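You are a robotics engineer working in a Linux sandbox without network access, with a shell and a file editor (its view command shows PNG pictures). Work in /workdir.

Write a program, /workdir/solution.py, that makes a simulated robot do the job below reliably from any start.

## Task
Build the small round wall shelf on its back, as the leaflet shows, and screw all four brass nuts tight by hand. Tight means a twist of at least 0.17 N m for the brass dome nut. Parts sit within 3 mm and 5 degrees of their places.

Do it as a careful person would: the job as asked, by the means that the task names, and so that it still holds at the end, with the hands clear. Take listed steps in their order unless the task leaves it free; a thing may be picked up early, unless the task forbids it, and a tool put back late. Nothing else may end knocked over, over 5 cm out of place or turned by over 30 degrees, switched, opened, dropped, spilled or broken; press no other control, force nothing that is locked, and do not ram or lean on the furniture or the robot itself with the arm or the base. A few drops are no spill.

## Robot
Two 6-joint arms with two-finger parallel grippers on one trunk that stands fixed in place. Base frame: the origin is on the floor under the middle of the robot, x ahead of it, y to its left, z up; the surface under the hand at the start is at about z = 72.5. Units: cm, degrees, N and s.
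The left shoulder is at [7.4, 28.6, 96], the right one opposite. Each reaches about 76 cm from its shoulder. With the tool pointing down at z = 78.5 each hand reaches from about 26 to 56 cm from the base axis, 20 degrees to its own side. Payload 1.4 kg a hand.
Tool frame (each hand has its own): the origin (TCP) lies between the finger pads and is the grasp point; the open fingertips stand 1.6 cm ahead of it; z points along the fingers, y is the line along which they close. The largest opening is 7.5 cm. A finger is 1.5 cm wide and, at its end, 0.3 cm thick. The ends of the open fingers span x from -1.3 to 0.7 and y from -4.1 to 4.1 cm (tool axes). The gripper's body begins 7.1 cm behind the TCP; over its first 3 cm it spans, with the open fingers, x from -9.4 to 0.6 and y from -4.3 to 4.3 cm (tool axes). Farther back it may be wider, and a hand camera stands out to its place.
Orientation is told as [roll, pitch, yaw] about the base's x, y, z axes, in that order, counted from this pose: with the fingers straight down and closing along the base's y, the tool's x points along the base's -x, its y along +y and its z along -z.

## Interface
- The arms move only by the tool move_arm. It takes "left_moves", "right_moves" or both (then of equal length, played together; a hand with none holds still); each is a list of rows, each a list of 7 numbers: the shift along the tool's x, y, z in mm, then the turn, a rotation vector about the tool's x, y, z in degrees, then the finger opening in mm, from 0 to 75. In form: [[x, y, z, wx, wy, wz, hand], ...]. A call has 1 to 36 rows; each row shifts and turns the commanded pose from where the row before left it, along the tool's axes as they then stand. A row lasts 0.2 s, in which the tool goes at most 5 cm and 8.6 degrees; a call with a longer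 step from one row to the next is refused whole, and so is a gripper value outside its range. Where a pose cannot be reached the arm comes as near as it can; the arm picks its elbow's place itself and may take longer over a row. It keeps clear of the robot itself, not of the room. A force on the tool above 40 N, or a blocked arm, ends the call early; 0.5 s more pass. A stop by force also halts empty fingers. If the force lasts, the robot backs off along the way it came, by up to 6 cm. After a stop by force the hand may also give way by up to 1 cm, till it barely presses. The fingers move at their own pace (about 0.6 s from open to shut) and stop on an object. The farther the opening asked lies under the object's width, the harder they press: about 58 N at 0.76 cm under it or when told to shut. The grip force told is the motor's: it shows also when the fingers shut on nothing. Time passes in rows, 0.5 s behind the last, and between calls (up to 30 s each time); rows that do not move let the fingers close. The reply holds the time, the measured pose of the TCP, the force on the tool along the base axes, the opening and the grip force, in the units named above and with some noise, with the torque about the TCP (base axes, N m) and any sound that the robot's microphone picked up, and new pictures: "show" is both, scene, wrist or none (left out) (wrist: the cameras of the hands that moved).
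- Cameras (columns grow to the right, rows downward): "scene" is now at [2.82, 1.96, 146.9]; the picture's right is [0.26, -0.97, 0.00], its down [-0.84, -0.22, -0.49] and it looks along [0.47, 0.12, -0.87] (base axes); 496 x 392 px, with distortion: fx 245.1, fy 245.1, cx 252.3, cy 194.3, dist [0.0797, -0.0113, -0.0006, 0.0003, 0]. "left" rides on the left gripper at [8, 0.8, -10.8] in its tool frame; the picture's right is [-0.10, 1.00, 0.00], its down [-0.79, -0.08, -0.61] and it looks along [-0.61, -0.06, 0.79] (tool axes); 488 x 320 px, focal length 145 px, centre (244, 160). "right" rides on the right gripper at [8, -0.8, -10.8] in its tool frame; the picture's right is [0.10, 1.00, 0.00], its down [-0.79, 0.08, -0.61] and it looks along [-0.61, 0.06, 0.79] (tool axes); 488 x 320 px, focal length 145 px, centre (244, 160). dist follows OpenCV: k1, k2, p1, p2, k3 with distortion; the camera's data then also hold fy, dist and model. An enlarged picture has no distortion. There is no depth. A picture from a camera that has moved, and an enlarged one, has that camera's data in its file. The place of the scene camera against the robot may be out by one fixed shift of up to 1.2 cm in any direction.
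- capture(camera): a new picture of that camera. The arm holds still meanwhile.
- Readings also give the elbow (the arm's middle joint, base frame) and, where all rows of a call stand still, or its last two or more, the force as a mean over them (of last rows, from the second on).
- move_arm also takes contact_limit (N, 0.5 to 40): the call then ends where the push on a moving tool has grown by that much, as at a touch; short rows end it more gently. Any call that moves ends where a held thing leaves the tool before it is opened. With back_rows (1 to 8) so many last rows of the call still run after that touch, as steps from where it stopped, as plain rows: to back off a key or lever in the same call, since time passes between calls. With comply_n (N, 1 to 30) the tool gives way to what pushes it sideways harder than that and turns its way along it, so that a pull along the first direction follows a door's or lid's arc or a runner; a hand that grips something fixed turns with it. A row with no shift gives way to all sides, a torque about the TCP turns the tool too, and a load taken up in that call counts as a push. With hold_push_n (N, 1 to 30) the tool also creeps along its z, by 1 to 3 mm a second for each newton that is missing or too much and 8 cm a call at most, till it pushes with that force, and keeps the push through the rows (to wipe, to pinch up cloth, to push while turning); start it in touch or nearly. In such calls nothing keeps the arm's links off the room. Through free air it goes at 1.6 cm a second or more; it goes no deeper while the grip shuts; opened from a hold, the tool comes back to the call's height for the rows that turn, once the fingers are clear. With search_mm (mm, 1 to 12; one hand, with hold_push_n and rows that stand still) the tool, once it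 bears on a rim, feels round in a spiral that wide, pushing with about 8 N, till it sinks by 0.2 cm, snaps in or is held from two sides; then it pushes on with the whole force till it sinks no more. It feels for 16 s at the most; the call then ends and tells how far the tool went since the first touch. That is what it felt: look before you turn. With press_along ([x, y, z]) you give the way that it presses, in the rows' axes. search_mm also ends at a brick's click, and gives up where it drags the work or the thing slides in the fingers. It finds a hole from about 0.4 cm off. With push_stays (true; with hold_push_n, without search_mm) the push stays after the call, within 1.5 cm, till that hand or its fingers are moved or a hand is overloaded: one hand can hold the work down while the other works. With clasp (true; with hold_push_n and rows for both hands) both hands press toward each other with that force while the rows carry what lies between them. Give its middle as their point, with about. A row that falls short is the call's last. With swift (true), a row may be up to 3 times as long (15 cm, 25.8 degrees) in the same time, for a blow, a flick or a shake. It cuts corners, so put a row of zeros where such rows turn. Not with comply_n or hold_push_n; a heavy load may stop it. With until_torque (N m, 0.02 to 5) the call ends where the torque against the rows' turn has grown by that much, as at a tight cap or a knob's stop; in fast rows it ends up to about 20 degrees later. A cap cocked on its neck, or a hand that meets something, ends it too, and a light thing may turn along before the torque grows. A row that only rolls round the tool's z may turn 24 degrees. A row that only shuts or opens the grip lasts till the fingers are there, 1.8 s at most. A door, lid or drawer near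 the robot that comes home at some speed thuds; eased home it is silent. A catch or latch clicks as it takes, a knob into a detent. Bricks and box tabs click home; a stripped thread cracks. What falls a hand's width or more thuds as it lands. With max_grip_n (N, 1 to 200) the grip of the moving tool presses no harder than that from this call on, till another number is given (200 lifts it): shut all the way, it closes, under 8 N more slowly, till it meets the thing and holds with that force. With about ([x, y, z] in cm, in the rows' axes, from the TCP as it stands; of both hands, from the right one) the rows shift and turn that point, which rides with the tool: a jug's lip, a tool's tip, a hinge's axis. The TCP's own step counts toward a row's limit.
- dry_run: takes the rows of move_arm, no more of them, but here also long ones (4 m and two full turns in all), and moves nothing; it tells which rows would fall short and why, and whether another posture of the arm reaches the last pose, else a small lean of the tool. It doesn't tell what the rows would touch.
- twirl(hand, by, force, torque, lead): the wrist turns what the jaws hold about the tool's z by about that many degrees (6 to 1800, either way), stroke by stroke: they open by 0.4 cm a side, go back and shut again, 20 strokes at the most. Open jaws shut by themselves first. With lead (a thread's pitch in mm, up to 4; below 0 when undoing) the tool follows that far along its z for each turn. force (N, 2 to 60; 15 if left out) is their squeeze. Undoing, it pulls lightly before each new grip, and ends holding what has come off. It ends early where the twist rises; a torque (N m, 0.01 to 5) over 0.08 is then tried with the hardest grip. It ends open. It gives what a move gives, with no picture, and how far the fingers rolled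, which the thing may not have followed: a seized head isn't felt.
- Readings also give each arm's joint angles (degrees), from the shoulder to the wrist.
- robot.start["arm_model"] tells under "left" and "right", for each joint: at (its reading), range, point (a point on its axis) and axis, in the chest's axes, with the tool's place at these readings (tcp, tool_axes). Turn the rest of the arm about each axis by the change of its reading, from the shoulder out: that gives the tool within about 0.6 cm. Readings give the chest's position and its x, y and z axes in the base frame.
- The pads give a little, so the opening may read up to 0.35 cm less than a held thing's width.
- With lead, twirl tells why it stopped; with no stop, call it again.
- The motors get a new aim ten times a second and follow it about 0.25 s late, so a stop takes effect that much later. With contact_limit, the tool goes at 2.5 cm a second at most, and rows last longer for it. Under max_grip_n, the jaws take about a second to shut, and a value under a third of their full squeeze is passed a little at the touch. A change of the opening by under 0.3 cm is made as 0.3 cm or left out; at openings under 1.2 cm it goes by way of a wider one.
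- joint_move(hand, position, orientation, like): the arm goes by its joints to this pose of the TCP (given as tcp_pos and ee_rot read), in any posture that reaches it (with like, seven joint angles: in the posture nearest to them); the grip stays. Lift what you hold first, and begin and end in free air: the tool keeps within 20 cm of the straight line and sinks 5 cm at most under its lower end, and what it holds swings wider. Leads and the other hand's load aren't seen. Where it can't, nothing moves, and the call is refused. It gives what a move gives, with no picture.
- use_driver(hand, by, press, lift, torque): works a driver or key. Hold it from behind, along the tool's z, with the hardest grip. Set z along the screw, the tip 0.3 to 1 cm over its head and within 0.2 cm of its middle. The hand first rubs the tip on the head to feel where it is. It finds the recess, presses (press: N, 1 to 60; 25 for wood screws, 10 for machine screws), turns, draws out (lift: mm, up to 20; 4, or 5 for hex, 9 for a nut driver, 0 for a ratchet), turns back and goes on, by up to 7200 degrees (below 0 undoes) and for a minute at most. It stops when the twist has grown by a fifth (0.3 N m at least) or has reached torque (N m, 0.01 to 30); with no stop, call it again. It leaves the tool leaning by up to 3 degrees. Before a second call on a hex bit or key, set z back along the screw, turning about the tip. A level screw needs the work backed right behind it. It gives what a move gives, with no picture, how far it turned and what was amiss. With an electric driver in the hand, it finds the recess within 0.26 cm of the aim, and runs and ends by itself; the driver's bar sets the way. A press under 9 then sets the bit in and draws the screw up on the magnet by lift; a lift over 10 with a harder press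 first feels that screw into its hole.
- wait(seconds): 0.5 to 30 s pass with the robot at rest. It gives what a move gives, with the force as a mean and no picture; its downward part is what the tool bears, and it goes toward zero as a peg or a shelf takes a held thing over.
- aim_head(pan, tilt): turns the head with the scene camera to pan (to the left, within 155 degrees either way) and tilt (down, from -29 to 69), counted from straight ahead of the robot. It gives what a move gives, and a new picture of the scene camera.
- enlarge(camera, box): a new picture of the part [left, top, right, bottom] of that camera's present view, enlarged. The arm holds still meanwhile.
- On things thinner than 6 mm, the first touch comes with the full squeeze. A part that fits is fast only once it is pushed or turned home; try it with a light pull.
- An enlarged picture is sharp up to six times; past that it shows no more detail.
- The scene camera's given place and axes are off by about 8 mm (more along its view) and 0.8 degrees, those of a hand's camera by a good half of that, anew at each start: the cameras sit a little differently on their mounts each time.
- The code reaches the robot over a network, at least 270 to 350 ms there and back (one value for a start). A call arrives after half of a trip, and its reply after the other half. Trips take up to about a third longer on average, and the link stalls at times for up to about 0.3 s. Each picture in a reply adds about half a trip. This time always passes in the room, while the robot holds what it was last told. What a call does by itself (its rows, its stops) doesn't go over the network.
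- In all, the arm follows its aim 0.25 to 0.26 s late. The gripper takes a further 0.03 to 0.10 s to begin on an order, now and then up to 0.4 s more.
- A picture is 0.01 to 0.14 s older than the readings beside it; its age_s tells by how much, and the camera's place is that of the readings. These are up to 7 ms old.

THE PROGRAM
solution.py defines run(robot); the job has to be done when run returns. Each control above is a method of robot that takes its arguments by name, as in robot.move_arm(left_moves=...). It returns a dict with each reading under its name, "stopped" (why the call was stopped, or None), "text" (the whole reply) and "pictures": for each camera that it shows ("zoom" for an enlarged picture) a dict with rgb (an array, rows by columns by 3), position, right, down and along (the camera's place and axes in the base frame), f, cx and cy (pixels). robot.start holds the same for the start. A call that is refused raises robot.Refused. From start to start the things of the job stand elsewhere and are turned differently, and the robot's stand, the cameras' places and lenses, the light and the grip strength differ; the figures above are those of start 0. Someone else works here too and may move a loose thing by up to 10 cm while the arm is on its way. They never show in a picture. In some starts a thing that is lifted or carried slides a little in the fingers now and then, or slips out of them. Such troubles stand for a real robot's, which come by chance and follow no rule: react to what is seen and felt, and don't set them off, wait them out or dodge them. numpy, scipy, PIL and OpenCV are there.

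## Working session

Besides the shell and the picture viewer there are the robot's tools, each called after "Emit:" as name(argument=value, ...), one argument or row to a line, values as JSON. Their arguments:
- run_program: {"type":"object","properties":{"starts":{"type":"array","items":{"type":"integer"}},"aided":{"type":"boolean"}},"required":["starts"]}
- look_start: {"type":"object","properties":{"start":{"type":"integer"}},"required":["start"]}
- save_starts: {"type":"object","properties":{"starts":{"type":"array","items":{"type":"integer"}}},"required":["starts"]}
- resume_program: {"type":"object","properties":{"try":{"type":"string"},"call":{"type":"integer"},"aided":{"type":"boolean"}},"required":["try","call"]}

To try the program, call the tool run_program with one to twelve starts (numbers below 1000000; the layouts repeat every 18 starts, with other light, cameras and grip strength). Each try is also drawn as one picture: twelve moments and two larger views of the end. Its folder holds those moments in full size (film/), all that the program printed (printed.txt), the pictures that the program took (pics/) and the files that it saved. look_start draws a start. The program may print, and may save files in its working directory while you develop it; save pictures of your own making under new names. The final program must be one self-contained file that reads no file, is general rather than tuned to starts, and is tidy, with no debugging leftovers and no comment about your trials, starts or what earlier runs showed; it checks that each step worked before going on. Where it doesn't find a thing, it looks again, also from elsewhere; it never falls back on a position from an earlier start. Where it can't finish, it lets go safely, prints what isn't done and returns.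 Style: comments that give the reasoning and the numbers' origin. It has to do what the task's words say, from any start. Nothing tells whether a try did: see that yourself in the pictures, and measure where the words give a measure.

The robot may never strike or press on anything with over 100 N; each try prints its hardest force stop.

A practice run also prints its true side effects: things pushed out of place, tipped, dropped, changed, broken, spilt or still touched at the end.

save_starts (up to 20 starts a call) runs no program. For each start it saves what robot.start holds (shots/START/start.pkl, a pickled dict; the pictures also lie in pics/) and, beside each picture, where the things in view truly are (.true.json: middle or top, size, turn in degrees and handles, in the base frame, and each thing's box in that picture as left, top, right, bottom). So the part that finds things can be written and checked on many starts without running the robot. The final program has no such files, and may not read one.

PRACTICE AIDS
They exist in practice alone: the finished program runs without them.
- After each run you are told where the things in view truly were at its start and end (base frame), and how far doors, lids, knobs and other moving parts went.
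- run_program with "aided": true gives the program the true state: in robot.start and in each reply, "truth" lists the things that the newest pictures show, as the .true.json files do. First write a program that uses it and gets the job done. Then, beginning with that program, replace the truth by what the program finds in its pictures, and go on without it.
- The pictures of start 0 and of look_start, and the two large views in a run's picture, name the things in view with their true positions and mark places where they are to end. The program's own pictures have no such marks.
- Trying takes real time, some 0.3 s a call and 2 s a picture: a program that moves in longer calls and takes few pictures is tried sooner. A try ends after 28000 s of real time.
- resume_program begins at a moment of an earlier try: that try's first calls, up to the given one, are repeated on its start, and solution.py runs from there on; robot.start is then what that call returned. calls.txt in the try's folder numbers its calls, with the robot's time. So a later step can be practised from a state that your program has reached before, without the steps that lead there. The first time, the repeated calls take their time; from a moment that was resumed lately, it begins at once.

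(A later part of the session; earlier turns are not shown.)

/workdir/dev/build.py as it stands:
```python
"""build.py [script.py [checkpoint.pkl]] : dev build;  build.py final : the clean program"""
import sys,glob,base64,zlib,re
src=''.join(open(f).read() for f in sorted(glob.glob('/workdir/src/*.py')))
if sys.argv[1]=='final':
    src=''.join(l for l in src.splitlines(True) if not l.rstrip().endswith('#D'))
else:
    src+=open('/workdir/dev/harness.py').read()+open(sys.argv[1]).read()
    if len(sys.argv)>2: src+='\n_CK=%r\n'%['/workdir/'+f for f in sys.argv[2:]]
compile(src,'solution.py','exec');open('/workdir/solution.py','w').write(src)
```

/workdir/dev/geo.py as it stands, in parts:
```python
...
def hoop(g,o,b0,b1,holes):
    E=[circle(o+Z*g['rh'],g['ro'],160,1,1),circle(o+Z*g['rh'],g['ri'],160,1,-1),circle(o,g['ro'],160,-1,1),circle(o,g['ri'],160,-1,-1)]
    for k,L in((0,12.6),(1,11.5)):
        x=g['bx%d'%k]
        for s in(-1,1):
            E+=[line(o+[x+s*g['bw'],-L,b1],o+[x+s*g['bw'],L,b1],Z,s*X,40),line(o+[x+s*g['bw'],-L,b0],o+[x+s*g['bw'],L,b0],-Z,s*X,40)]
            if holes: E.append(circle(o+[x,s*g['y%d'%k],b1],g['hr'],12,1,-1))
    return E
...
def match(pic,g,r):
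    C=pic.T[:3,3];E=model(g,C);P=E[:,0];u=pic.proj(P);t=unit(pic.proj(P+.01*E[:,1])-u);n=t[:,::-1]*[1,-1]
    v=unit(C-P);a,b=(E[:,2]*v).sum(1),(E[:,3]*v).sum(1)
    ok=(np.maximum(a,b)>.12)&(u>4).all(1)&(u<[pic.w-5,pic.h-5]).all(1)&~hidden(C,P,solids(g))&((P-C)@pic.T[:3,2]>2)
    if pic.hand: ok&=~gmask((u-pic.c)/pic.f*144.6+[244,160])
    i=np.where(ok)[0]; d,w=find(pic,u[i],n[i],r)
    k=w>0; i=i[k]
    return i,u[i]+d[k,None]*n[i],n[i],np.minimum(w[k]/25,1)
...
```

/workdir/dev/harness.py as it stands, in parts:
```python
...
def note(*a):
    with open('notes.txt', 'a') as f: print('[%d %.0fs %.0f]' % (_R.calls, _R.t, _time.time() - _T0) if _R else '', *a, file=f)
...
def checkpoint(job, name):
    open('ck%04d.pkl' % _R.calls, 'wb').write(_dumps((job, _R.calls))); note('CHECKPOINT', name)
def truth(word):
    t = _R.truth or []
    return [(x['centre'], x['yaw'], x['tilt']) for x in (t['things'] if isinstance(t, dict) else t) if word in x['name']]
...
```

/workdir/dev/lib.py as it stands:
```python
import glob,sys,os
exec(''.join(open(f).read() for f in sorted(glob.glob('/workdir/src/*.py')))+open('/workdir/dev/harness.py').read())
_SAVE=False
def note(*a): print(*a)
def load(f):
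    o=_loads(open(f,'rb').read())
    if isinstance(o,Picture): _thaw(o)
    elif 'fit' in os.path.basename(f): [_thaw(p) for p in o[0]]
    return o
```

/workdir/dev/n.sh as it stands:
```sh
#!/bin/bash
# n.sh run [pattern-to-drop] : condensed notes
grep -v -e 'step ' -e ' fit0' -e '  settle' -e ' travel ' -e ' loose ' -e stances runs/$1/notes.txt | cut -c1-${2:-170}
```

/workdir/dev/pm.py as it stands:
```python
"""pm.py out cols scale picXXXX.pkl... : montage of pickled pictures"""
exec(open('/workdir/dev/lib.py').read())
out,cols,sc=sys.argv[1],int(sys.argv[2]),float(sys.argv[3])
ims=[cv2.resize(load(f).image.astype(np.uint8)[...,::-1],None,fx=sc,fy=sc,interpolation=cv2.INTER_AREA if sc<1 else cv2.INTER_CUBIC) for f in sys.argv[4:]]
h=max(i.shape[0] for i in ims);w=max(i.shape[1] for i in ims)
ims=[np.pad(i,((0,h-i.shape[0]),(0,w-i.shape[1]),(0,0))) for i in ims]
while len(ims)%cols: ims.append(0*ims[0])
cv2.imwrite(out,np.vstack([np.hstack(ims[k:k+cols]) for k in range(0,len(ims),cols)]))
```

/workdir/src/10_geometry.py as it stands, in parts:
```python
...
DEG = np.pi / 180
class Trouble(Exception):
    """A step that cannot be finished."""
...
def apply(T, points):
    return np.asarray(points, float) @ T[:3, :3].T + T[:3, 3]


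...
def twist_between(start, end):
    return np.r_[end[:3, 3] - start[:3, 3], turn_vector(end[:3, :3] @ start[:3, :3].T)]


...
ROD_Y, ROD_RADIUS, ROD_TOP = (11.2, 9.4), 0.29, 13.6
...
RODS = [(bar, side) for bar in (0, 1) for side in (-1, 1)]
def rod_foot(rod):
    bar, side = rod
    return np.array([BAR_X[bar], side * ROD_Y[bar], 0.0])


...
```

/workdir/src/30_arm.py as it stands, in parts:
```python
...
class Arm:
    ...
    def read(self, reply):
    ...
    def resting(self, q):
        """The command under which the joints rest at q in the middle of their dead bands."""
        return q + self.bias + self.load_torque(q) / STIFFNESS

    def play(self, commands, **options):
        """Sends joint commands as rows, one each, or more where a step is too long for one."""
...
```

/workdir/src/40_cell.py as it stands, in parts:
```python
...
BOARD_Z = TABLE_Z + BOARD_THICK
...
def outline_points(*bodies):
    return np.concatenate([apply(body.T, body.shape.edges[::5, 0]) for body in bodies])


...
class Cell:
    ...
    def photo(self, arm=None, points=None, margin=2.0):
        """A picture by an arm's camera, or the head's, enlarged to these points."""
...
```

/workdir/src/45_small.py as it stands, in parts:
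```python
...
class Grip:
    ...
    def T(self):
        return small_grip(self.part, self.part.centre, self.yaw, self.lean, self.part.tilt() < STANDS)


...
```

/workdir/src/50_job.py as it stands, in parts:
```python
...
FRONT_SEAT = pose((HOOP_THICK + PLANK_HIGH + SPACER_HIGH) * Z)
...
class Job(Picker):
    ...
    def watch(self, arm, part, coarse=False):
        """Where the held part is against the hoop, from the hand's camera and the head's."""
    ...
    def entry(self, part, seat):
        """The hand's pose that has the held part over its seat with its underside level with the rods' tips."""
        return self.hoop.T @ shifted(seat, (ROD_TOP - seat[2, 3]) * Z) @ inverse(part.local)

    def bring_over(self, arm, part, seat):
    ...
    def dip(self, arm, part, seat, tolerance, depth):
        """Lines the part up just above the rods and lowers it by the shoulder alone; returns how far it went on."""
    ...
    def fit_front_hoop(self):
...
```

```bash
cd /workdir; grep -n CHECKPOINT runs/019_start16/notes.txt runs/019_start0/notes.txt; dev/n.sh 019_start16 200 | tail -32
```

```text
runs/019_start16/notes.txt:25:[26 48s 40] CHECKPOINT survey
runs/019_start16/notes.txt:89:[78 126s 151] CHECKPOINT long
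runs/019_start16/notes.txt:133:[118 188s 242] CHECKPOINT short
runs/019_start16/notes.txt:178:[158 251s 316] CHECKPOINT spacer (0, -1)
runs/019_start16/notes.txt:241:[198 312s 396] CHECKPOINT spacer (1, -1)
runs/019_start16/notes.txt:292:[239 387s 488] CHECKPOINT spacer (0, 1)
runs/019_start16/notes.txt:327:[270 439s 571] CHECKPOINT spacer (1, 1)
runs/019_start0/notes.txt:26:[26 50s 43] CHECKPOINT survey
runs/019_start0/notes.txt:76:[66 133s 198] CHECKPOINT long
runs/019_start0/notes.txt:364:[234 385s 530] CHECKPOINT short
runs/019_start0/notes.txt:432:[281 465s 632] CHECKPOINT spacer (0, -1)
runs/019_start0/notes.txt:519:[336 547s 753] CHECKPOINT spacer (1, -1)
runs/019_start0/notes.txt:595:[396 664s 904] CHECKPOINT spacer (0, 1)
runs/019_start0/notes.txt:670:[455 783s 1057] CHECKPOINT spacer (1, 1)
[279 458s 593] grip is [-0.06  0.01 -0.18  0.32  0.03 -0.07]
[282 462s 601] grip is [-0.05  0.02 -0.18  0.32 -0.03 -0.06] bias [-0.05 -0.73 -0.36  0.01  0.1  -0.15]
[293 480s 627] pre [-0.01 -0.01 -0.14  0.18  0.25 -0.05] bias [-0.07 -0.8  -0.03  0.11  0.21 -0.12]
[296 484s 636] DIP [-0.06  1.54  0.03 -0.02  0.07 -0.06] rel [-0.04  0.05 -0.24  0.    0.09  0.03]
[301 490s 653] pre [ 0.   -0.01  0.2  -0.19 -0.02 -0.07] bias [-0.07 -0.8  -0.46  0.46  0.54 -0.26]
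[304 494s 664] DIP [ 0.03  1.4  -0.59  0.48  0.02 -0.02] rel [-0.01  0.03 -0.24  0.36  0.7   0.08]
[313 506s 690] pre [ 0.   -0.01  0.09  0.01 -0.39 -0.03] bias [-0.05 -1.08 -0.66  0.47  0.31  0.  ]
[316 510s 699] DIP [-0.03  1.42 -0.3   0.28  0.03 -0.05] rel [-0.05  0.05 -0.29  0.41  0.94  0.02]
[326 524s 723] pre [-0.05 -0.02 -0.12  0.13 -0.03  0.04] bias [-0.04 -0.96 -0.67  0.26  0.3   0.13]
[329 528s 732] DIP [ 0.03  1.49 -0.05 -0.    0.04  0.03] rel [ 0.02  0.04 -0.21  0.07  0.27 -0.04]
[334 534s 744] pre [-0.04  0.02  0.    0.35  0.11 -0.04] bias [-0.04 -0.96 -0.67  0.56  0.28 -0.03]
[337 538s 753] DIP [0.01 1.18 0.02 0.02 0.15 0.01] rel [ 0.01  0.04 -0.18 -0.06  0.07  0.02]
[344 547s 768] pre [ 0.   -0.04  0.15  0.24 -0.   -0.04] bias [-0.04 -0.96 -0.67 -0.03  0.09 -0.03]
[347 551s 776] DIP [-0.01  0.95  0.01 -0.04  0.02  0.02] rel [-0.02  0.08 -0.19 -0.01  0.19  0.04]
[374 584s 818] pre [ 0.03 -0.02  0.04 -0.33 -0.42 -0.06] bias [-0.03 -0.96 -0.51  0.38  0.3  -0.13]
[377 588s 827] DIP [-0.04  1.46 -0.27  0.24  0.07  0.01] rel [-0.06  0.05 -0.25  0.52  0.97  0.13]
[386 600s 850] pre [-0.01 -0.   -0.03  0.29  0.08 -0.05] bias [-0.07 -0.77 -0.72  0.19  0.17 -0.12]
[389 604s 859] DIP [ 0.06  1.46 -0.04  0.07  0.18  0.  ] rel [-0.02  0.06 -0.27  0.11  0.23  0.02]
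[390 608s 868] Traceback (most recent call last):
  File "solution.py", line 1845, in run
    try: dev_run(_R, job)
         ~~~~~~~^^^^^^^^^
  File "solution.py", line 1852, in dev_run
    j.fit_front_hoop(); checkpoint(j, 'front')
    ~~~~~~~~~~~~~~~~^^
  File "solution.py", line 1765, in fit_front_hoop
    self.put_on_rods(arm, front, FRONT_SEAT, (0.04, 0.04, 0.22, 0.6, 0.6, 0.2))
    ~~~~~~~~~~~~~~~~^^^^^^^^^^^^^^^^^^^^^^^^^^^^^^^^^^^^^^^^^^^^^^^^^^^^^^^^^^^
  File "solution.py", line 1678, in put_on_rods
    raise Trouble("it does not go on")
<run_path>.Trouble: it does not go on
```

```bash
cd /workdir; python3 - <<'E'
import re
t=open('runs/019_start16/calls.log').read().split('\n#')
for c in t:
    m=re.match(r'#?(\d+) (\w+)',c)
    n=int(m.group(1))
    if 288<=n<=305 and m.group(2)=='move_arm':
        g=lambda k: re.search(k+r': (.*)',c).group(1)
        print(n,c.split('\n')[0][:50],g('left_tcp_pos'),g('left_ee_rot'),g('left_wrist_force'),g('left_moment'),g('left_joint angles'))
E
ls runs/019_start16/fit029*; sed -n 340,372p runs/019_start16/notes.txt | cut -c1-250
```

```text
288 288 move_arm {'left_moves': 6} [40.34, 14.22, 88.97] [2.1, 10.7, -86.7] [1.1, -1.3, -3.5] [0.03, -0.1, -0.05] [34.2, 35.5, 0.0, 81.2, 68.2, 99.8, -52.3]
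291 291 move_arm {'left_moves': 3} [40.28, 14.15, 88.96] [1.9, 10.5, -86.8] [0.4, -0.2, -4.1] [0.03, -0.13, -0.02] [34.3, 35.5, 0.0, 81.2, 68.2, 99.5, -52.3]
294 294 move_arm {'left_moves': 8} [40.13, 14.31, 88.0] [0.7, 11.5, -87.0] [-0.7, -0.2, -0.7] [-0.07, -0.02, 0.09] [34.2, 37.0, 0.0, 81.2, 68.2, 99.6, -52.4]
297 297 move_arm {'left_moves': 6} [40.13, 14.22, 88.12] [0.9, 11.3, -87.0] [6.0, -3.3, -4.4] [0.06, -0.16, -0.04] [34.3, 36.8, 0.0, 81.2, 68.2, 99.5, -52.3]
298 298 move_arm {'left_moves': 3} [40.13, 14.26, 88.1] [0.9, 11.4, -87.0] [-0.6, 0.6, -5.8] [0.01, -0.26, -0.01] [34.2, 36.9, 0.0, 81.2, 68.2, 99.6, -52.4]
299 299 move_arm {'left_moves': 3} [40.24, 14.24, 88.58] [0.8, 11.4, -86.8] [-0.9, 1.3, -5.9] [-0.09, -0.16, 0.05] [34.2, 36.9, 0.0, 80.0, 69.4, 99.6, -52.2]
302 302 move_arm {'left_moves': 8} [40.16, 14.28, 87.96] [-0.2, 12.2, -87.1] [-6.8, 3.7, -2.5] [-0.04, -0.22, 0.08] [34.2, 38.3, 0.0, 79.4, 69.9, 99.6, -52.2]
305 305 move_arm {'left_moves': 6} [40.18, 14.28, 88.06] [0.1, 12.0, -87.0] [0.6, -1.6, -6.5] [0.17, -0.23, 0.05] [34.2, 38.0, 0.0, 79.6, 69.7, 99.6, -52.2]
runs/019_start16/fit0290_104.jpg
runs/019_start16/fit0290_104.pkl
runs/019_start16/fit0293_105.jpg
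runs/019_start16/fit0293_105.pkl
runs/019_start16/fit0296_106.jpg
runs/019_start16/fit0296_106.pkl
[279 458s 593] fit0279_101 0.2s 0.87/874 0.56/91 0.77/101 | [ 0.01 -0.    0.02  0.01 -0.02 -0.03] [ 0.03 -0.06 -0.   -0.03  0.13  0.11]
[279 458s 593] grip is [-0.06  0.01 -0.18  0.32  0.03 -0.07]
[282 462s 601] fit0282_102 0.4s 0.91/1453 0.75/154 0.80/236 1.00/19 | [ 0.02 -0.06  0.01 -0.04 -0.03 -0.02] [ 0.01  0.01 -0.   -0.   -0.06  0.01]
[282 462s 601] grip is [-0.05  0.02 -0.18  0.32 -0.03 -0.06] bias [-0.05 -0.73 -0.36  0.01  0.1  -0.15]
[282 462s 601] travel left [ 34.03  34.6   79.81  69.52  99.56 -52.49] room 2.6 19
[285 469s 611] fit0285_103 0.6s 0.83/1116 0.89/35 0.77/56 0.57/60 0.93/1779 0.39/171 0.81/187 0.89/176 0.88/546 1.00/40 0.87/87 0.92/107 | [ 0.16 -0.1  -0.07 -0.33 -0.23  0.14] [-0.   -0.01  0.02 -0.03 -0.    0.08] [ 0.01 -0.01  0.   -0.    0.    0.0
[287 475s 617]    settle [ 0.03 -0.06 -1.12 -1.04 -1.24  0.26]
[288 477s 620]       step [ 0.    0.    2.37 -2.39 -0.04  0.25] got [ 0.03  0.    2.17 -2.3  -0.03  0.3 ]
[288 477s 620]    settle [ 0.01  0.01 -0.16  0.02  0.33  0.  ]
[290 477s 622] fit0290_104 0.4s 0.81/1149 0.88/16 1.00/9 0.65/20 0.93/1761 0.44/176 0.78/183 0.83/137 0.88/557 0.97/35 0.87/83 0.93/105 | [ 0.05  0.08 -0.01  0.02 -0.01  0.16] [ 0.    0.    0.   -0.02  0.04  0.04] [-0.01 -0.    0.   -0.    0.    0.03
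[290 477s 622]    settle [-0.05 -0.07 -0.15 -0.03  0.38 -0.09]
[290 477s 622]    settle [-0.05 -0.07 -0.15 -0.03  0.38 -0.09]
[291 480s 624]       step [ 0.    0.    0.    0.02 -0.31 -0.12] got [ 0.04 -0.02  0.01  0.03 -0.27 -0.02]
[291 480s 624]    settle [ 0.02  0.02 -0.15  0.18  0.21 -0.04]
[293 480s 626] fit0293_105 0.4s 0.82/1170 0.88/16 1.00/8 0.63/19 0.94/1764 0.39/179 0.78/183 0.87/136 0.87/533 0.97/38 0.89/82 0.94/103 | [ 0.03  0.02 -0.    0.   -0.02  0.05] [-0.   -0.    0.   -0.01  0.    0.01] [-0.01 -0.    0.   -0.    0.    0.02
[293 480s 627]    settle [-0.01 -0.01 -0.14  0.18  0.25 -0.05]
[293 480s 627] pre [-0.01 -0.01 -0.14  0.18  0.25 -0.05] bias [-0.07 -0.8  -0.03  0.11  0.21 -0.12]
[296 484s 636] fit0296_106 0.4s 0.81/1179 0.56/9 0.95/1754 0.79/174 0.76/158 0.66/175 0.80/475 0.90/29 0.85/40 0.73/11 0.97/94 | [-0.01 -0.05  0.02 -0.06  0.   -0.  ] [-0.01 -0.   -0.   -0.01 -0.07  0.02] [ 0.01 -0.    0.   -0.    0.   -0.01]
[296 484s 636] DIP [-0.06  1.54  0.03 -0.02  0.07 -0.06] rel [-0.04  0.05 -0.24  0.    0.09  0.03]
[297 487s 644]    settle [ 0.02  0.07  0.58  0.32  0.28 -0.01]
[298 489s 648]       step [ 0.    0.   -1.07  1.08  0.23  0.02] got [-0.04  0.06  0.    0.02  0.07 -0.06]
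[298 489s 648]    settle [-0.    0.03  0.61  0.24  0.28  0.02]
[299 490s 651]       step [ 0.    0.   -1.13  1.12  0.09  0.04] got [-0.07  0.04 -1.19  1.21 -0.02  0.16]
[299 490s 651]    settle [ 0.03  0.    0.12 -0.28 -0.49 -0.2 ]
[301 490s 653] fit0301_107 0.4s 0.81/1167 0.75/4 1.00/4 0.62/16 0.95/1747 0.50/173 0.69/164 0.88/176 0.82/473 0.94/33 0.87/69 0.78/9 0.96/99 | [-0.01 -0.01 -0.03  0.03  0.06 -0.05] [ 0.01  0.    0.06 -0.42 -0.04 -0.  ] [-0.01 -0.    0.   -0.    0.   
[301 490s 653]    settle [ 0.   -0.01  0.2  -0.19 -0.02 -0.07]
[301 490s 653] pre [ 0.   -0.01  0.2  -0.19 -0.02 -0.07] bias [-0.07 -0.8  -0.46  0.46  0.54 -0.26]
[304 494s 663] fit0304_108 0.4s 0.81/1172 0.80/10 0.93/1738 0.80/106 0.74/158 0.68/173 0.80/468 0.92/25 0.82/49 0.92/12 0.90/98 | [ 0.04  0.01  0.05 -0.05 -0.08  0.08] [-0.   -0.   -0.01  0.09 -0.27  0.04] [ 0.01 -0.    0.   -0.    0.   -0.  ]
[304 494s 664] DIP [ 0.03  1.4  -0.59  0.48  0.02 -0.02] rel [-0.01  0.03 -0.24  0.36  0.7   0.08]
[305 497s 672]    settle [-0.05  0.01  0.61 -0.03 -0.2  -0.09]
[306 499s 679]       step [ 0.08 -1.4   0.44 -0.31  0.09 -0.  ] got [ 0.04 -0.9   0.89 -0.85 -0.03 -0.  ]
[306 499s 679]    settle [-0.02  0.03  0.49  0.33  0.28 -0.03]
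[307 501s 682]       step [ 0.    0.   -0.93  0.95  0.06 -0.01] got [-0.05  0.08 -1.02  1.08  0.15 -0.02]
```

```bash
cd /workdir; python3 - <<'E'
import re
for r,a,b in (('019_start3',350,351),('019_start11',114,115)):
  t=open('runs/%s/calls.log'%r).read().split('\n#')
  for c in t:
    m=re.match(r'#?(\d+) (\w+)',c)
    n=int(m.group(1))
    if n==b: print(c[-900:])
E
python3 - <<'E'
import pickle
s=pickle.load(open('/workdir/shots/0/start.pkl','rb')); print(s['arm_model']['right'])
E
```

```text
 97.87]
left_ee_rot: [0.6, -1.8, 41.1]
left_wrist_force: [0.3, -2.6, -0.9]
left_moment: [0.04, -0.01, 0.02]
left_width: 4.06
left_gripper_force: 0.0
left_joint angles: [-58.0, 19.1, 0.0, 82.1, 76.8, 90.0, -16.9]
left_elbow: [11.6, 39.01, 120.9]
right_tcp_pos: [22.76, -31.68, 83.68]
right_ee_rot: [0.7, 1.0, -3.6]
right_wrist_force: [4.3, -3.5, -0.1]
right_moment: [-0.07, 0.09, 0.06]
right_width: 4.02
right_gripper_force: 0.0
right_joint angles: [-5.8, -1.7, 0.0, 141.3, 41.4, 89.3, -2.2]
right_elbow: [7.2, -30.1, 122.42]
right hand out of reach, approached as far as the arm can: row 10 (row 10: the arm would meet the robot's body; short by 1.0 cm and 1.0 degrees)
right joints allow a turn about the tool's z of: [130.0, -120.0]
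chest position: [-0.01, 0.01, 96.0]
chest axes: [[1.0, 0.0, 0.0], [0.0, 1.0, 0.0], [0.0, 0.0, 1.0]]
head pan, tilt: [6.1, 56.0]
stops so far: 2, the hardest at 41 N

: 190.6
left_tcp_pos: [22.36, 58.35, 97.92]
left_ee_rot: [0.9, -1.9, 40.6]
left_wrist_force: [0.5, 1.3, 0.4]
left_moment: [0.02, -0.03, -0.01]
left_width: 1.99
left_gripper_force: 0.0
left_joint angles: [-57.6, 19.6, 0.0, 81.4, 77.0, 90.3, -17.0]
left_elbow: [11.81, 39.2, 120.91]
right_tcp_pos: [20.23, -32.22, 91.48]
right_ee_rot: [0.7, -0.5, -1.4]
right_wrist_force: [0.6, 0.6, 2.8]
right_moment: [0.09, 0.03, 0.06]
right_width: 3.96
right_gripper_force: 0.1
right_joint angles: [-7.8, -17.6, 0.0, 134.2, 63.0, 89.3, -6.4]
right_elbow: [0.09, -29.21, 121.19]
right hand out of reach, approached as far as the arm can: row 20 (row 20: the arm would meet the robot's body; short by 1.5 cm and 1.0 degrees)
right joints allow a turn about the tool's z of: [130.0, -120.0]
chest position: [-0.01, 0.0, 95.99]
chest axes: [[1.0, 0.0, 0.0], [0.0, 1.0, 0.0], [0.0, 0.0, 1.0]]
head pan, tilt: [5.9, 55.9]

{'at': [10.4, 5.82, 0.0, 104.65, 69.23, 89.35, 9.99], 'range': [[-148.0, 173.0], [-88.0, 118.0], [0.0, 0.0], [2.0, 175.0], [-88.0, 88.0], [2.0, 178.0], [-118.0, 118.0]], 'point': [[6.0, -30.0, -4.09], [7.97, -29.64, 0.0], [7.97, -29.64, 0.0], [10.6, -29.15, 26.26], [35.24, -24.63, 23.32], [39.16, -23.91, 15.94], [35.29, -24.58, 12.39]], 'axis': [[0.0, 0.0, 1.0], [-0.1806, 0.9836, 0.0], [0.0, 0.0, 0.0], [-0.1806, 0.9836, 0.0], [-0.1806, 0.9836, 0.0], [-0.9836, -0.1806, -0.0054], [0.0033, 0.0122, -0.9999]], 'slides': [False, False, False, False, False, False, False], 'tcp': [30.93, -24.46, -0.72], 'tool_axes': [[-1.0, -0.0073, -0.0033], [-0.0073, 0.9999, 0.0121], [0.0033, 0.0122, -0.9999]]}
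```

```bash
cd /workdir; python3 -c "
import cv2
a=cv2.imread('runs/019_start16/fit0296_106.jpg'); print(a.shape); cv2.imwrite('/tmp/a.png',a)"
```

```text
(784, 1968, 3)
```

View /tmp/a.png

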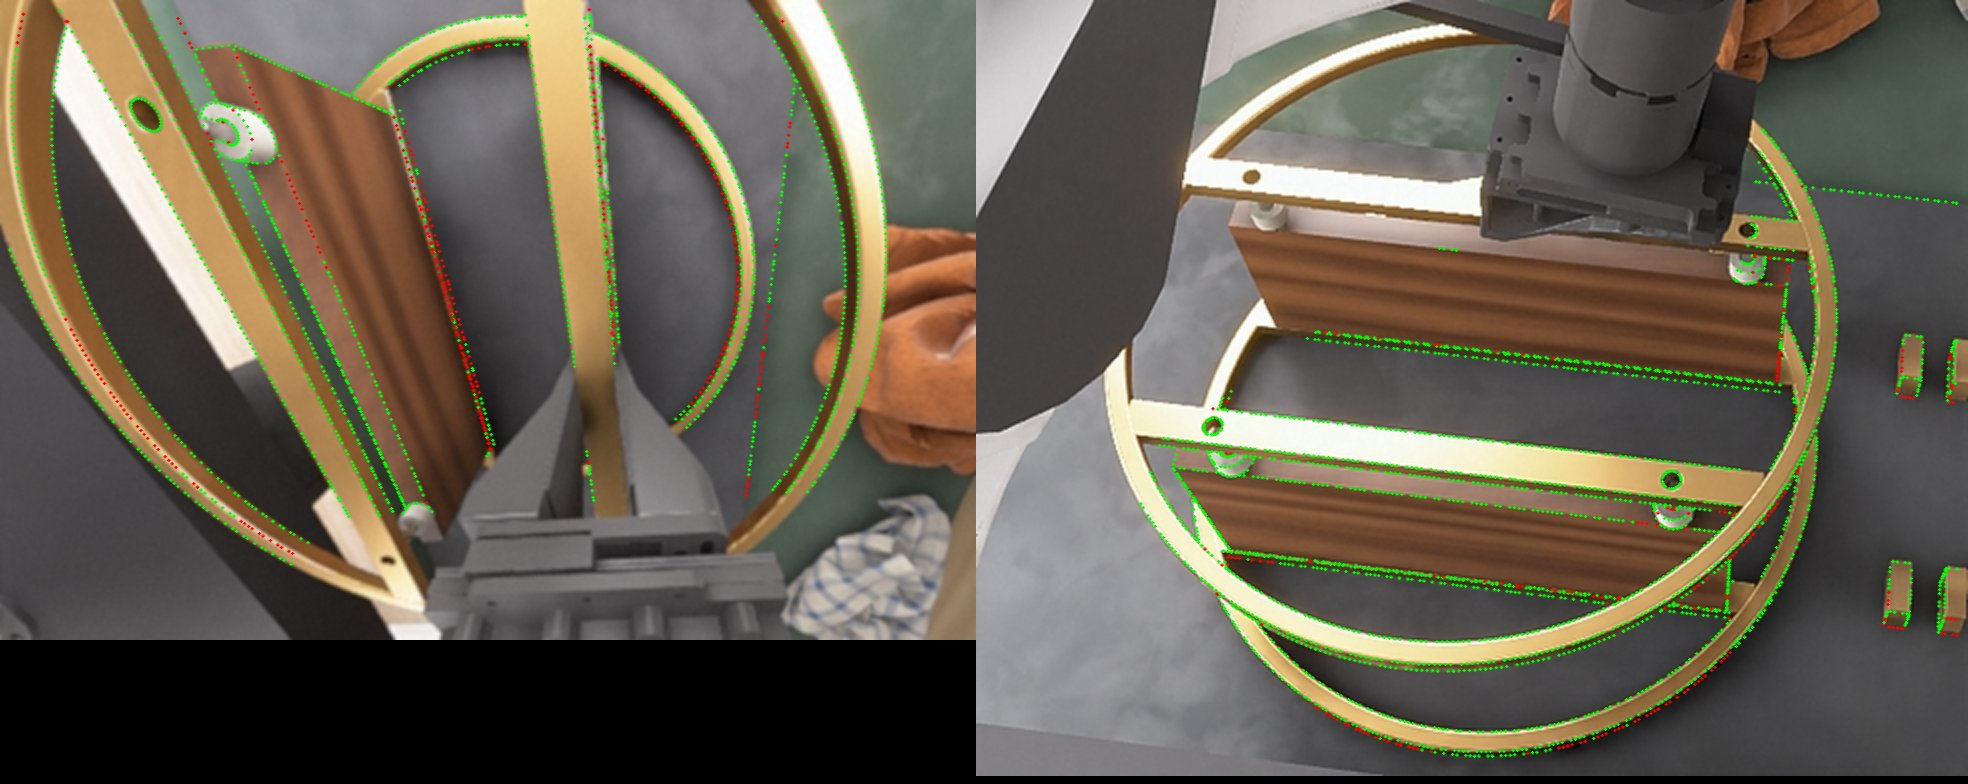

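```bash
cd /workdir; for r in runs/01[5-9]*; do grep -h -e ' DIP ' -e CHECKPOINT -e ' grip [0-9]' $r/notes.txt | sed -e 's/^\[[^]]*\] //' -e 's/  */ /g' | awk -v r=$r '/DIP/{split($0,a,"rel"); split($0,b," "); n++; if(n<=3) printf "   j2 %s rel %s\n", (b[2]=="["?b[4]:b[3]), a[2]; next} /CHECK/{if(n)print r, $0, n; n=0; next} ' ; done | cut -c1-100 | head -120
```

```text
   j2 [ rel  [-0.11 -0.05 -0.77 0.07 0.4 0.04]
runs/016_start0 CHECKPOINT long 1
   j2 [ rel  [-0.07 -0.11 -0.65 -0.16 0.53 0.02]
runs/016_start0 CHECKPOINT short 1
   j2 [-0.03 rel  [-0.06 0.03 -0.36 -0.44 0.12 -0.08]
runs/016_start1 CHECKPOINT long 1
   j2 [-0.01 rel  [-0.07 -0.06 -0.39 -0.5 0.11 0.01]
runs/016_start1 CHECKPOINT short 1
   j2 [-0.05 rel  [-0.06 -0.04 -0.69 0.02 0.66 -0.05]
runs/016_start11 CHECKPOINT long 1
   j2 [ rel  [-0.1 -0.11 -0.63 -0.72 -0.07 0.05]
runs/016_start11 CHECKPOINT short 1
   j2 [ rel  [-0.05 -0.07 -0.86 -0.19 0.07 -0.03]
runs/016_start16 CHECKPOINT long 1
   j2 [ rel  [-0.08 -0.08 -0.54 -0.98 0.23 0.06]
runs/016_start16 CHECKPOINT short 1
   j2 1.64 rel  [-0.04 -0.04 -0.87 0.3 -0.06 0.66]
runs/018_start0 CHECKPOINT spacer (0, -1) 1
   j2 2. rel  [-0.02 -0.07 -0.83 -0.72 -0.46 -0.42]
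runs/018_start0 CHECKPOINT spacer (1, -1) 1
   j2 1.72 rel  [-0.12 0.07 -0.79 -0.22 -0.39 0.09]
runs/018_start0 CHECKPOINT spacer (0, 1) 1
   j2 1.06 rel  [-0.05 0.01 -0.66 -0.23 0.31 0.09]
runs/019_start0 CHECKPOINT long 1
   j2 1.42 rel  [ 0.14 0.11 -0.38 0.15 -0.35 -0.03]
   j2 0.92 rel  [ 0.29 0.05 -0.08 0.03 -0.69 -0.19]
   j2 1.02 rel  [-0.1 -0.01 -1.05 -0.32 0.86 0.02]
runs/019_start0 CHECKPOINT short 3
   j2 1.45 rel  [-0. -0.01 -0.6 0.5 0.27 1.66]
runs/019_start0 CHECKPOINT spacer (0, -1) 1
   j2 1.28 rel  [-0.09 -0.05 -0.68 0.9 1.01 0.65]
runs/019_start0 CHECKPOINT spacer (1, -1) 1
   j2 1.47 rel  [-0.11 0.05 -0.75 0.62 -0.1 1.39]
runs/019_start0 CHECKPOINT spacer (0, 1) 1
   j2 2.14 rel  [-0.08 -0. -0.77 -0.05 -0.18 0.28]
runs/019_start0 CHECKPOINT spacer (1, 1) 1
   j2 0.66 rel  [ 0.02 0.05 -0.09 0.02 -0.16 0.08]
   j2 0.8 rel  [ 0. 0.05 -0.14 0.16 0.65 -0.04]
   j2 0.67 rel  [-0.01 0.03 -0.11 0.06 0.34 0.16]
   j2 1.83 rel  [-0.06 -0.08 -0.76 -0.5 0.6 -0.08]
runs/019_start11 CHECKPOINT long 1
   j2 2.19 rel  [-0.08 -0.1 -0.7 -0.71 0.37 0.03]
runs/019_start11 CHECKPOINT short 1
   j2 1.61 rel  [-0.04 -0.09 -0.94 -0.52 0.14 -0.03]
runs/019_start16 CHECKPOINT long 1
   j2 1.02 rel  [-0.09 -0.07 -0.65 -0.66 0.17 0.12]
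runs/019_start16 CHECKPOINT short 1
   j2 1.16 rel  [-0.02 -0.06 -0.48 -0.17 -1.07 -0.63]
runs/019_start16 CHECKPOINT spacer (0, -1) 1
   j2 1.98 rel  [-0.1 -0.15 -0.78 -0.42 0.11 0.59]
runs/019_start16 CHECKPOINT spacer (1, -1) 1
   j2 2.47 rel  [-0.13 0.02 -0.78 -0.06 0.53 -0.72]
runs/019_start16 CHECKPOINT spacer (0, 1) 1
   j2 3.58 rel  [-0.16 0.08 -0.81 1.12 2.01 0.99]
runs/019_start16 CHECKPOINT spacer (1, 1) 1
   j2 1.54 rel  [-0.04 0.05 -0.24 0. 0.09 0.03]
   j2 1.4 rel  [-0.01 0.03 -0.24 0.36 0.7 0.08]
   j2 1.42 rel  [-0.05 0.05 -0.29 0.41 0.94 0.02]
   j2 1.42 rel  [-0.12 -0.03 -0.83 -0.32 1.07 0.07]
runs/019_start2 CHECKPOINT long 1
   j2 1.9 rel  [-0.1 -0.11 -1.16 -0.53 0.46 0.09]
runs/019_start2 CHECKPOINT short 1
   j2 1.61 rel  [-0.11 -0.12 -1.08 0.17 0.35 0.02]
runs/019_start2 CHECKPOINT spacer (0, -1) 1
   j2 0.6 rel  [-0.05 0.08 0.03 0.9 -0.87 -1.54]
   j2 0.69 rel  [ 0.03 0.03 0.01 0.63 -0.33 -0.76]
   j2 0.7 rel  [ 0.03 0.04 0.02 0.13 0.15 -0.32]
   j2 1.58 rel  [-0.07 -0.06 -0.77 -0.11 0.35 0.05]
runs/019_start3 CHECKPOINT long 1
   j2 1.66 rel  [-0.06 -0.11 -0.61 -0.53 -0.09 0.09]
runs/019_start3 CHECKPOINT short 1
   j2 1.78 rel  [-0.1 -0.09 -0.85 -0.71 -0.05 -0.25]
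runs/019_start3 CHECKPOINT spacer (0, -1) 1
   j2 2.22 rel  [-0.07 -0.01 -0.89 -0.31 -0.12 -0.36]
runs/019_start3 CHECKPOINT spacer (1, -1) 1
   j2 2.01 rel  [-0.15 -0.03 -0.82 0.42 -0.16 0.09]
runs/019_start3 CHECKPOINT spacer (0, 1) 1
   j2 0.11 rel  [ 0.04 -0.01 0.02 -0.21 -0.2 -0.01]
   j2 1.14 rel  [-0. -0.03 -0.13 -0.5 0.51 0.01]
   j2 0.09 rel  [ 0.09 0.06 0.31 -0.04 -0.08 0.07]
```

```bash
cd /workdir; python3 - <<'E'
import json,glob
f=sorted(glob.glob('shots/16/*/*scene*.true.json')+glob.glob('shots/16/*scene*.true.json'))
d=json.load(open(f[0])); 
for x in (d['things'] if isinstance(d,dict) else d):
    if 'hoop' in x['name'] or 'nut' in x['name']: print(x)
E
cat > dev/s2.py <<'E'
def dev_run(robot, j):
    arm, front = j.left, j.front
    def tr(tag):
        j.photo(None, outline_points(front))
        note(tag, 'TRUTH', truth('hoop'), 'rel', twist_between(j.entry(front, FRONT_SEAT) @ front.local, front.T) / [1, 1, 1, DEG, DEG, DEG], 'F', robot.last['left_wrist_force'], arm.moment)
    def put(arm, part, seat, tol, short=0):
        j.bring_over(arm, part, seat)
        checkpoint(j, 'over')
        depth, start = j.dip(arm, part, seat, tol, 1.1)
        checkpoint(j, 'dipped'); tr('dip')
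        for rod in RODS:
            p = apply(j.hoop.T, rod_foot(rod) + 13 * Z)
            j.photo(arm, [p], 2); j.photo(None, [p], 2)
        q0 = arm.q
        for k in (1, 2):
            arm.play([arm.resting(q0) + (1.5 + 1.5 * k) * np.eye(6)[1]] * 4); j.watch(arm, part); tr('push %d' % k)
        base = arm.resting(q0) + 2.5 * np.eye(6)[1]
        for amp in (1.5, 3, 4.5, 6):
            arm.play([base + amp * np.array([0, 0, 0, np.cos(a), np.sin(a), 0]) for a in np.arange(1, 13) * np.pi / 6] + [base] * 2)
            j.watch(arm, part); tr('wiggle %.1f' % amp)
            if part.T[2, 3] < BOARD_Z + ROD_TOP - 0.5: break
        checkpoint(j, 'wiggled')
        raise Trouble('end')
    j.put_on_rods = put
    j.__class__.put_on_rods = staticmethod(put); del j.put_on_rods
    j.fit_front_hoop()
E
python3 dev/build.py dev/s2.py runs/019_start16/ck0270.pkl
```

```text
{'name': 'front hoop', 'centre': [35.5, 48.0, 75.6], 'size': [30.9, 30.9, 0.9], 'yaw': -90.0, 'tilt': 0, 'foot_top_z': [75.2, 76.1], 'box': [179, 119, 228, 176]}
{'name': 'brass dome nut', 'centre': [17.7, -20.3, 73.9], 'size': [2.5, 2.5, 1.7], 'yaw': -25.0, 'tilt': 38, 'foot_top_z': [72.2, 75.5]}
{'name': 'brass dome nut', 'centre': [32.0, -25.5, 74.2], 'size': [2.5, 2.5, 1.7], 'yaw': 90.0, 'tilt': 0, 'foot_top_z': [73.4, 75.1], 'box': [363, 229, 373, 237]}
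{'name': 'brass dome nut', 'centre': [39.0, -25.5, 74.2], 'size': [2.5, 2.5, 1.7], 'yaw': 90.0, 'tilt': 0, 'foot_top_z': [73.4, 75.1], 'box': [369, 212, 378, 220]}
{'name': 'brass dome nut', 'centre': [45.6, -24.2, 74.2], 'size': [2.5, 2.5, 1.7], 'yaw': 126.0, 'tilt': 0, 'foot_top_z': [73.4, 75.1], 'box': [370, 194, 379, 202]}
{'name': 'back hoop', 'centre': [35.5, 14.0, 80.2], 'size': [30.9, 30.9, 13.6], 'yaw': -90.0, 'tilt': 0, 'foot_top_z': [73.4, 87.0], 'box': [225, 135, 306, 218]}
{'name': 'hoop shelf job board', 'centre': [35.5, 18.0, 74.0], 'size': [94.0, 34.0, 3.1], 'yaw': -90.0, 'tilt': 0, 'foot_top_z': [72.5, 75.6], 'box': [128, 117, 393, 275]}
```

Emit:
resume_program(
  try="019_start16",
  call=270,
  aided=true,
)

```text
start 16: the program ran to its end; ended at 537 s after 75 calls; force stops 0; side effects: front hoop is still touched; picture: runs/020_start16/film.png
truly, at the start (base frame, cm): front hoop middle [35.5, 48.0, 75.6], turned -90.0 degrees; long drilled plank middle [35.5, -13.5, 78.4], turned -180.0 degrees; short drilled plank middle [35.5, -7.0, 78.4], turned -180.0 degrees; white spacer middle [35.9, -19.2, 73.9], turned 83.0 degrees; white spacer middle [22.3, -16.6, 73.9], turned -66.0 degrees; white spacer middle [43.8, -20.2, 73.9], turned -87.0 degrees; brass dome nut middle [17.7, -20.3, 73.9], turned -25.0 degrees; brass dome nut middle [32.0, -25.5, 74.2], turned 90.0 degrees; brass dome nut middle [39.0, -25.5, 74.2], turned 90.0 degrees; brass dome nut middle [45.6, -24.2, 74.2], turned 126.0 degrees; back hoop middle [35.5, 14.0, 80.2], turned -90.0 degrees; hoop shelf job board middle [35.5, 18.0, 74.0], turned -90.0 degrees; checked duster middle [66.5, -17.7, 74.6], its own corners [[64.1, -19.3, 72.6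], [69.2, -9.0, 72.6], [69.1, -13.6, 76.9], [57.9, -28.7, 72.6]], 21% lying open
truly, at the end (base frame, cm): front hoop middle [35.4, 14.1, 87.0], turned -90.0 degrees; long drilled plank middle [40.4, 14.0, 79.3], turned -90.0 degrees; short drilled plank middle [28.4, 14.1, 79.3], turned -90.0 degrees; white spacer middle [28.4, 23.5, 84.8], turned 140.0 degrees; white spacer middle [40.4, 25.2, 84.8], turned 13.0 degrees; white spacer middle [28.4, 4.6, 84.8], turned -78.0 degrees; white spacer middle [40.4, 2.9, 84.8], turned -59.0 degrees; brass dome nut middle [17.7, -20.2, 73.9], turned -26.0 degrees; brass dome nut middle [32.0, -25.5, 74.2], turned 90.0 degrees; brass dome nut middle [39.0, -25.5, 74.2], turned 90.0 degrees; brass dome nut middle [45.6, -24.2, 74.2], turned 126.0 degrees; back hoop middle [35.4, 14.0, 80.2], turned -90.0 degrees; hoop shelf job board middle [35.5, 18.0, 74.0], turned -90.0 degrees; orange t-shirt middle [66.8, 7.4, 75.7], its own corners (two of the hem, then the upper outer ends) [[58.9, 7.0, 72.6], [66.1, 7.8, 72.6], [71.7, -2.4, 72.6], [61.3, 15.1, 72.6]], the middle of its top edge [75.2, 5.2, 73.0], 21% lying open; checked duster middle [66.5, -17.7, 74.6], its own corners [[64.1, -19.3, 72.6], [69.2, -9.0, 72.6], [69.1, -13.6, 76.9], [57.9, -28.7, 72.6]], 21% lying open
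Traceback (most recent call last):
  File "solution.py", line 1845, in run
    try: dev_run(_R, job)
         ~~~~~~~^^^^^^^^^
  File "solution.py", line 1872, in dev_run
    j.fit_front_hoop()
    ~~~~~~~~~~~~~~~~^^
  File "solution.py", line 1765, in fit_front_hoop
    self.put_on_rods(arm, front, FRONT_SEAT, (0.04, 0.04, 0.22, 0.6, 0.6, 0.2))
    ~~~~~~~~~~~~~~~~^^^^^^^^^^^^^^^^^^^^^^^^^^^^^^^^^^^^^^^^^^^^^^^^^^^^^^^^^^^
  File "solution.py", line 1869, in put
    raise Trouble('end')
<run_path>.Trouble: end
```

```bash
cd /workdir; dev/n.sh 020_start16 260 | tail -22; ls runs/020_start16/pic03[0-1]*
```

```text
[313 503s 489] dip TRUTH [([35.4, 14.1, 87.2], -90.0, 0), ([35.4, 14.0, 80.2], -90.0, 0), ([35.5, 18.0, 74.0], -90.0, 0)] rel [-0.    0.04 -0.28  0.15  0.08 -0.02] F [-8.7, 6.3, -3.2] [-0.04 -0.41 -0.08]
[325 510s 511] push 1 TRUTH [([35.4, 14.1, 87.1], -90.0, 0), ([35.4, 14.0, 80.2], -90.0, 0), ([35.5, 18.0, 74.0], -90.0, 0)] rel [ 0.    0.04 -0.34  0.06  0.25 -0.07] F [-7.3, 4.4, 0.5] [-0.26 -0.01 -0.03]
[329 513s 523] push 2 TRUTH [([35.4, 14.1, 87.0], -90.0, 1), ([35.4, 14.0, 80.2], -90.0, 0), ([35.5, 18.0, 74.0], -90.0, 0)] rel [-0.    0.03 -0.44  0.52  0.96 -0.09] F [-5.4, 3.6, 3.7] [-0.03  0.32  0.1 ]
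[333 519s 538] wiggle 1.5 TRUTH [([35.4, 14.1, 87.0], -90.0, 1), ([35.4, 14.0, 80.2], -90.0, 0), ([35.5, 18.0, 74.0], -90.0, 0)] rel [-0.    0.03 -0.43  0.6   1.01 -0.11] F [-1.6, 0.3, -0.1] [-0.07  0.08  0.02]
[337 524s 553] wiggle 3.0 TRUTH [([35.4, 14.1, 87.0], -90.0, 1), ([35.4, 14.0, 80.2], -90.0, 0), ([35.5, 18.0, 74.0], -90.0, 0)] rel [-0.    0.02 -0.43  0.57  1.05 -0.13] F [-2.6, 1.4, -0.6] [-0.03 -0.01  0.02]
[341 530s 568] wiggle 4.5 TRUTH [([35.4, 14.1, 87.0], -90.0, 1), ([35.4, 14.0, 80.2], -90.0, 0), ([35.5, 18.0, 74.0], -90.0, 0)] rel [-0.    0.03 -0.44  0.59  1.05 -0.1 ] F [1.0, -0.3, 1.0] [0.02 0.2  0.06]
[345 535s 583] wiggle 6.0 TRUTH [([35.4, 14.1, 87.0], -90.0, 1), ([35.4, 14.0, 80.2], -90.0, 0), ([35.5, 18.0, 74.0], -90.0, 0)] rel [ 0.    0.01 -0.47  0.5   1.11 -0.11] F [-1.8, 1.6, 0.3] [0.05 0.11 0.05]
[345 535s 583] CHECKPOINT wiggled
[345 535s 583] Traceback (most recent call last):
  File "solution.py", line 1845, in run
    try: dev_run(_R, job)
         ~~~~~~~^^^^^^^^^
  File "solution.py", line 1872, in dev_run
    j.fit_front_hoop()
    ~~~~~~~~~~~~~~~~^^
  File "solution.py", line 1765, in fit_front_hoop
    self.put_on_rods(arm, front, FRONT_SEAT, (0.04, 0.04, 0.22, 0.6, 0.6, 0.2))
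    ~~~~~~~~~~~~~~~~^^^^^^^^^^^^^^^^^^^^^^^^^^^^^^^^^^^^^^^^^^^^^^^^^^^^^^^^^^^
  File "solution.py", line 1869, in put
    raise Trouble('end')
<run_path>.Trouble: end

runs/020_start16/pic0305.pkl
runs/020_start16/pic0306.pkl
runs/020_start16/pic0308.pkl
runs/020_start16/pic0309.pkl
runs/020_start16/pic0311.pkl
runs/020_start16/pic0312.pkl
runs/020_start16/pic0313.pkl
runs/020_start16/pic0314.pkl
runs/020_start16/pic0315.pkl
runs/020_start16/pic0316.pkl
runs/020_start16/pic0317.pkl
runs/020_start16/pic0318.pkl
runs/020_start16/pic0319.pkl
```

```bash
cd /workdir; cd runs/020_start16; python3 ../../dev/pm.py /tmp/a.png 4 1 pic0305.pkl pic0306.pkl pic0308.pkl pic0309.pkl pic0311.pkl pic0312.pkl pic0313.pkl pic0314.pkl pic0315.pkl pic0316.pkl pic0317.pkl pic0318.pkl 2>&1 | tail -3; ls /tmp/a.png; grep -n 'DIP\|CHECK' notes.txt | cut -c1-200
```

```text
/tmp/a.png
18:[286 473s 445] CHECKPOINT over
63:[312 503s 486] DIP [-0.1   1.5  -0.32  0.17 -0.07  0.01] rel [-0.    0.04 -0.28  0.15  0.08 -0.02]
64:[312 503s 486] CHECKPOINT dipped
78:[345 535s 583] CHECKPOINT wiggled
```

```bash
cd /workdir; cd runs/020_start16; python3 ../../dev/pm.py /tmp/a.png 4 1 pic031[4-9].pkl pic032[01].pkl 2>&1 | tail -3
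```

```text
(no output)
```

View /tmp/a.png

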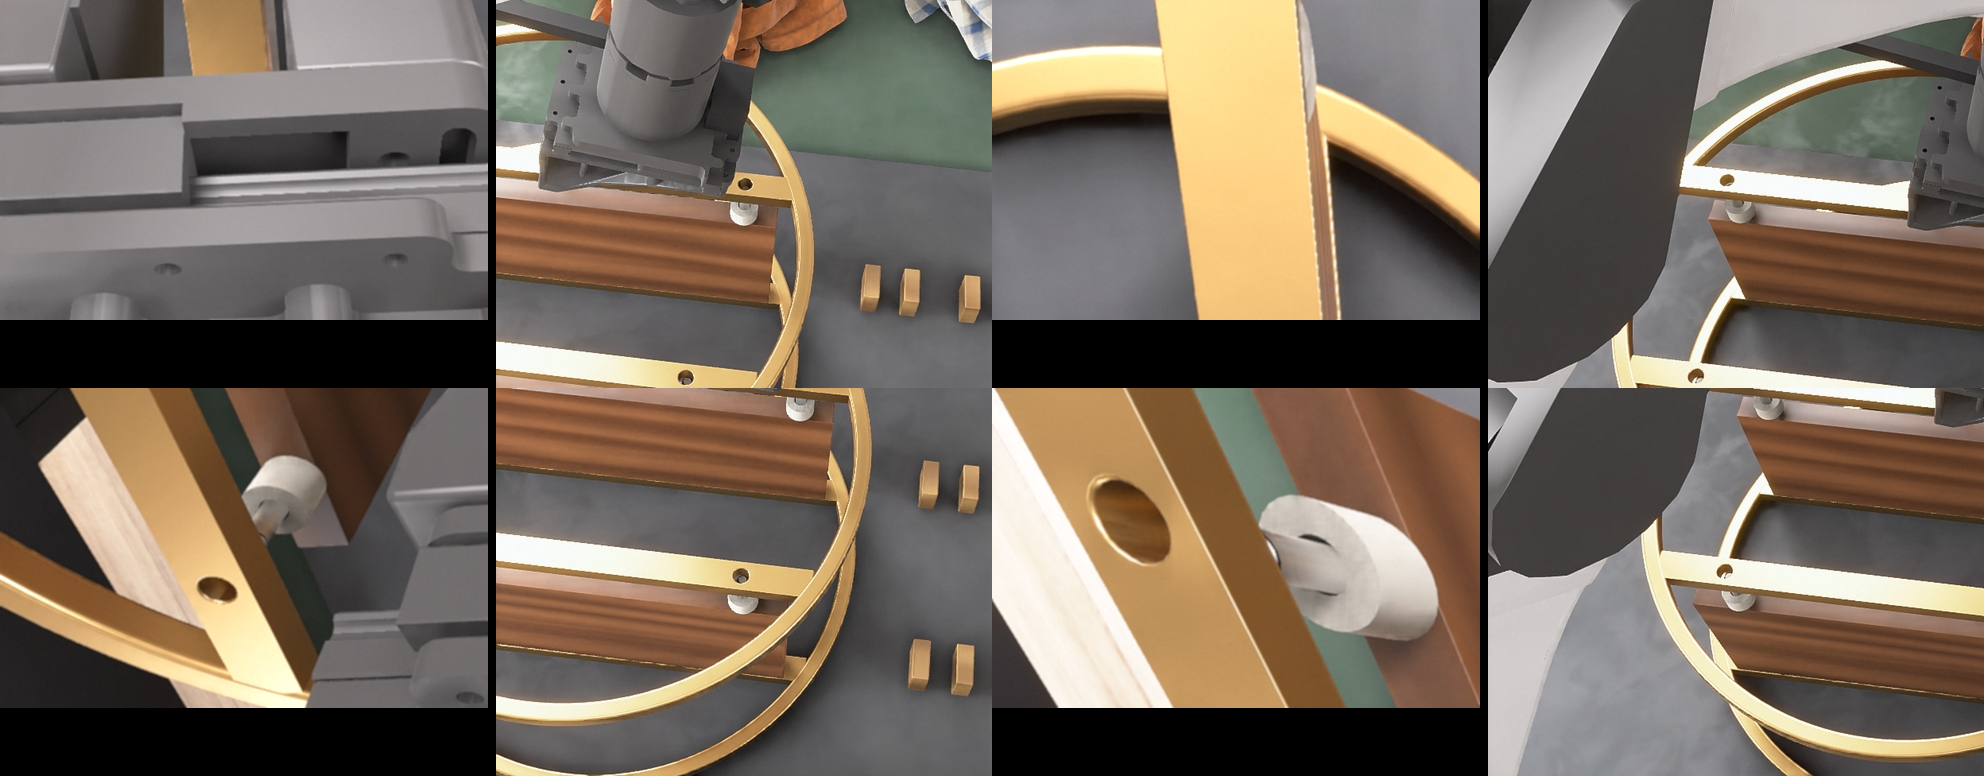

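```bash
cd /workdir; cat > dev/s2.py <<'E'
def dev_run(robot, j):
    arm, front = j.left, j.front
    def tr(tag):
        note(tag, 'TRUTH', truth('hoop')[:2], 'rel', twist_between(j.entry(front, FRONT_SEAT) @ front.local, front.T) / [1, 1, 1, DEG, DEG, DEG], 'F', robot.last['left_wrist_force'], arm.moment, arm.q)
    def put(arm, part, seat, tol, short=0):
        j.bring_over(arm, part, seat)
        depth, start = j.dip(arm, part, seat, tol, 1.1)
        tr('dip')
        q0 = arm.q
        for k in (4.5, 6, 7.5, 9):
            arm.play([arm.resting(q0) + k * np.eye(6)[1]] * 4); j.watch(arm, part); tr('push %.1f' % k)
            if part.T[2, 3] < BOARD_Z + ROD_TOP - 0.9: break
        checkpoint(j, 'pushed')
        p = apply(j.hoop.T, rod_foot((1, 1)) + 13 * Z); j.photo(arm, [p], 2); j.photo(None, [p], 2)
        raise Trouble('end')
    j.__class__.put_on_rods = staticmethod(put)
    j.fit_front_hoop()
E
python3 dev/build.py dev/s2.py runs/019_start16/ck0270.pkl
```

```text
(no output)
```

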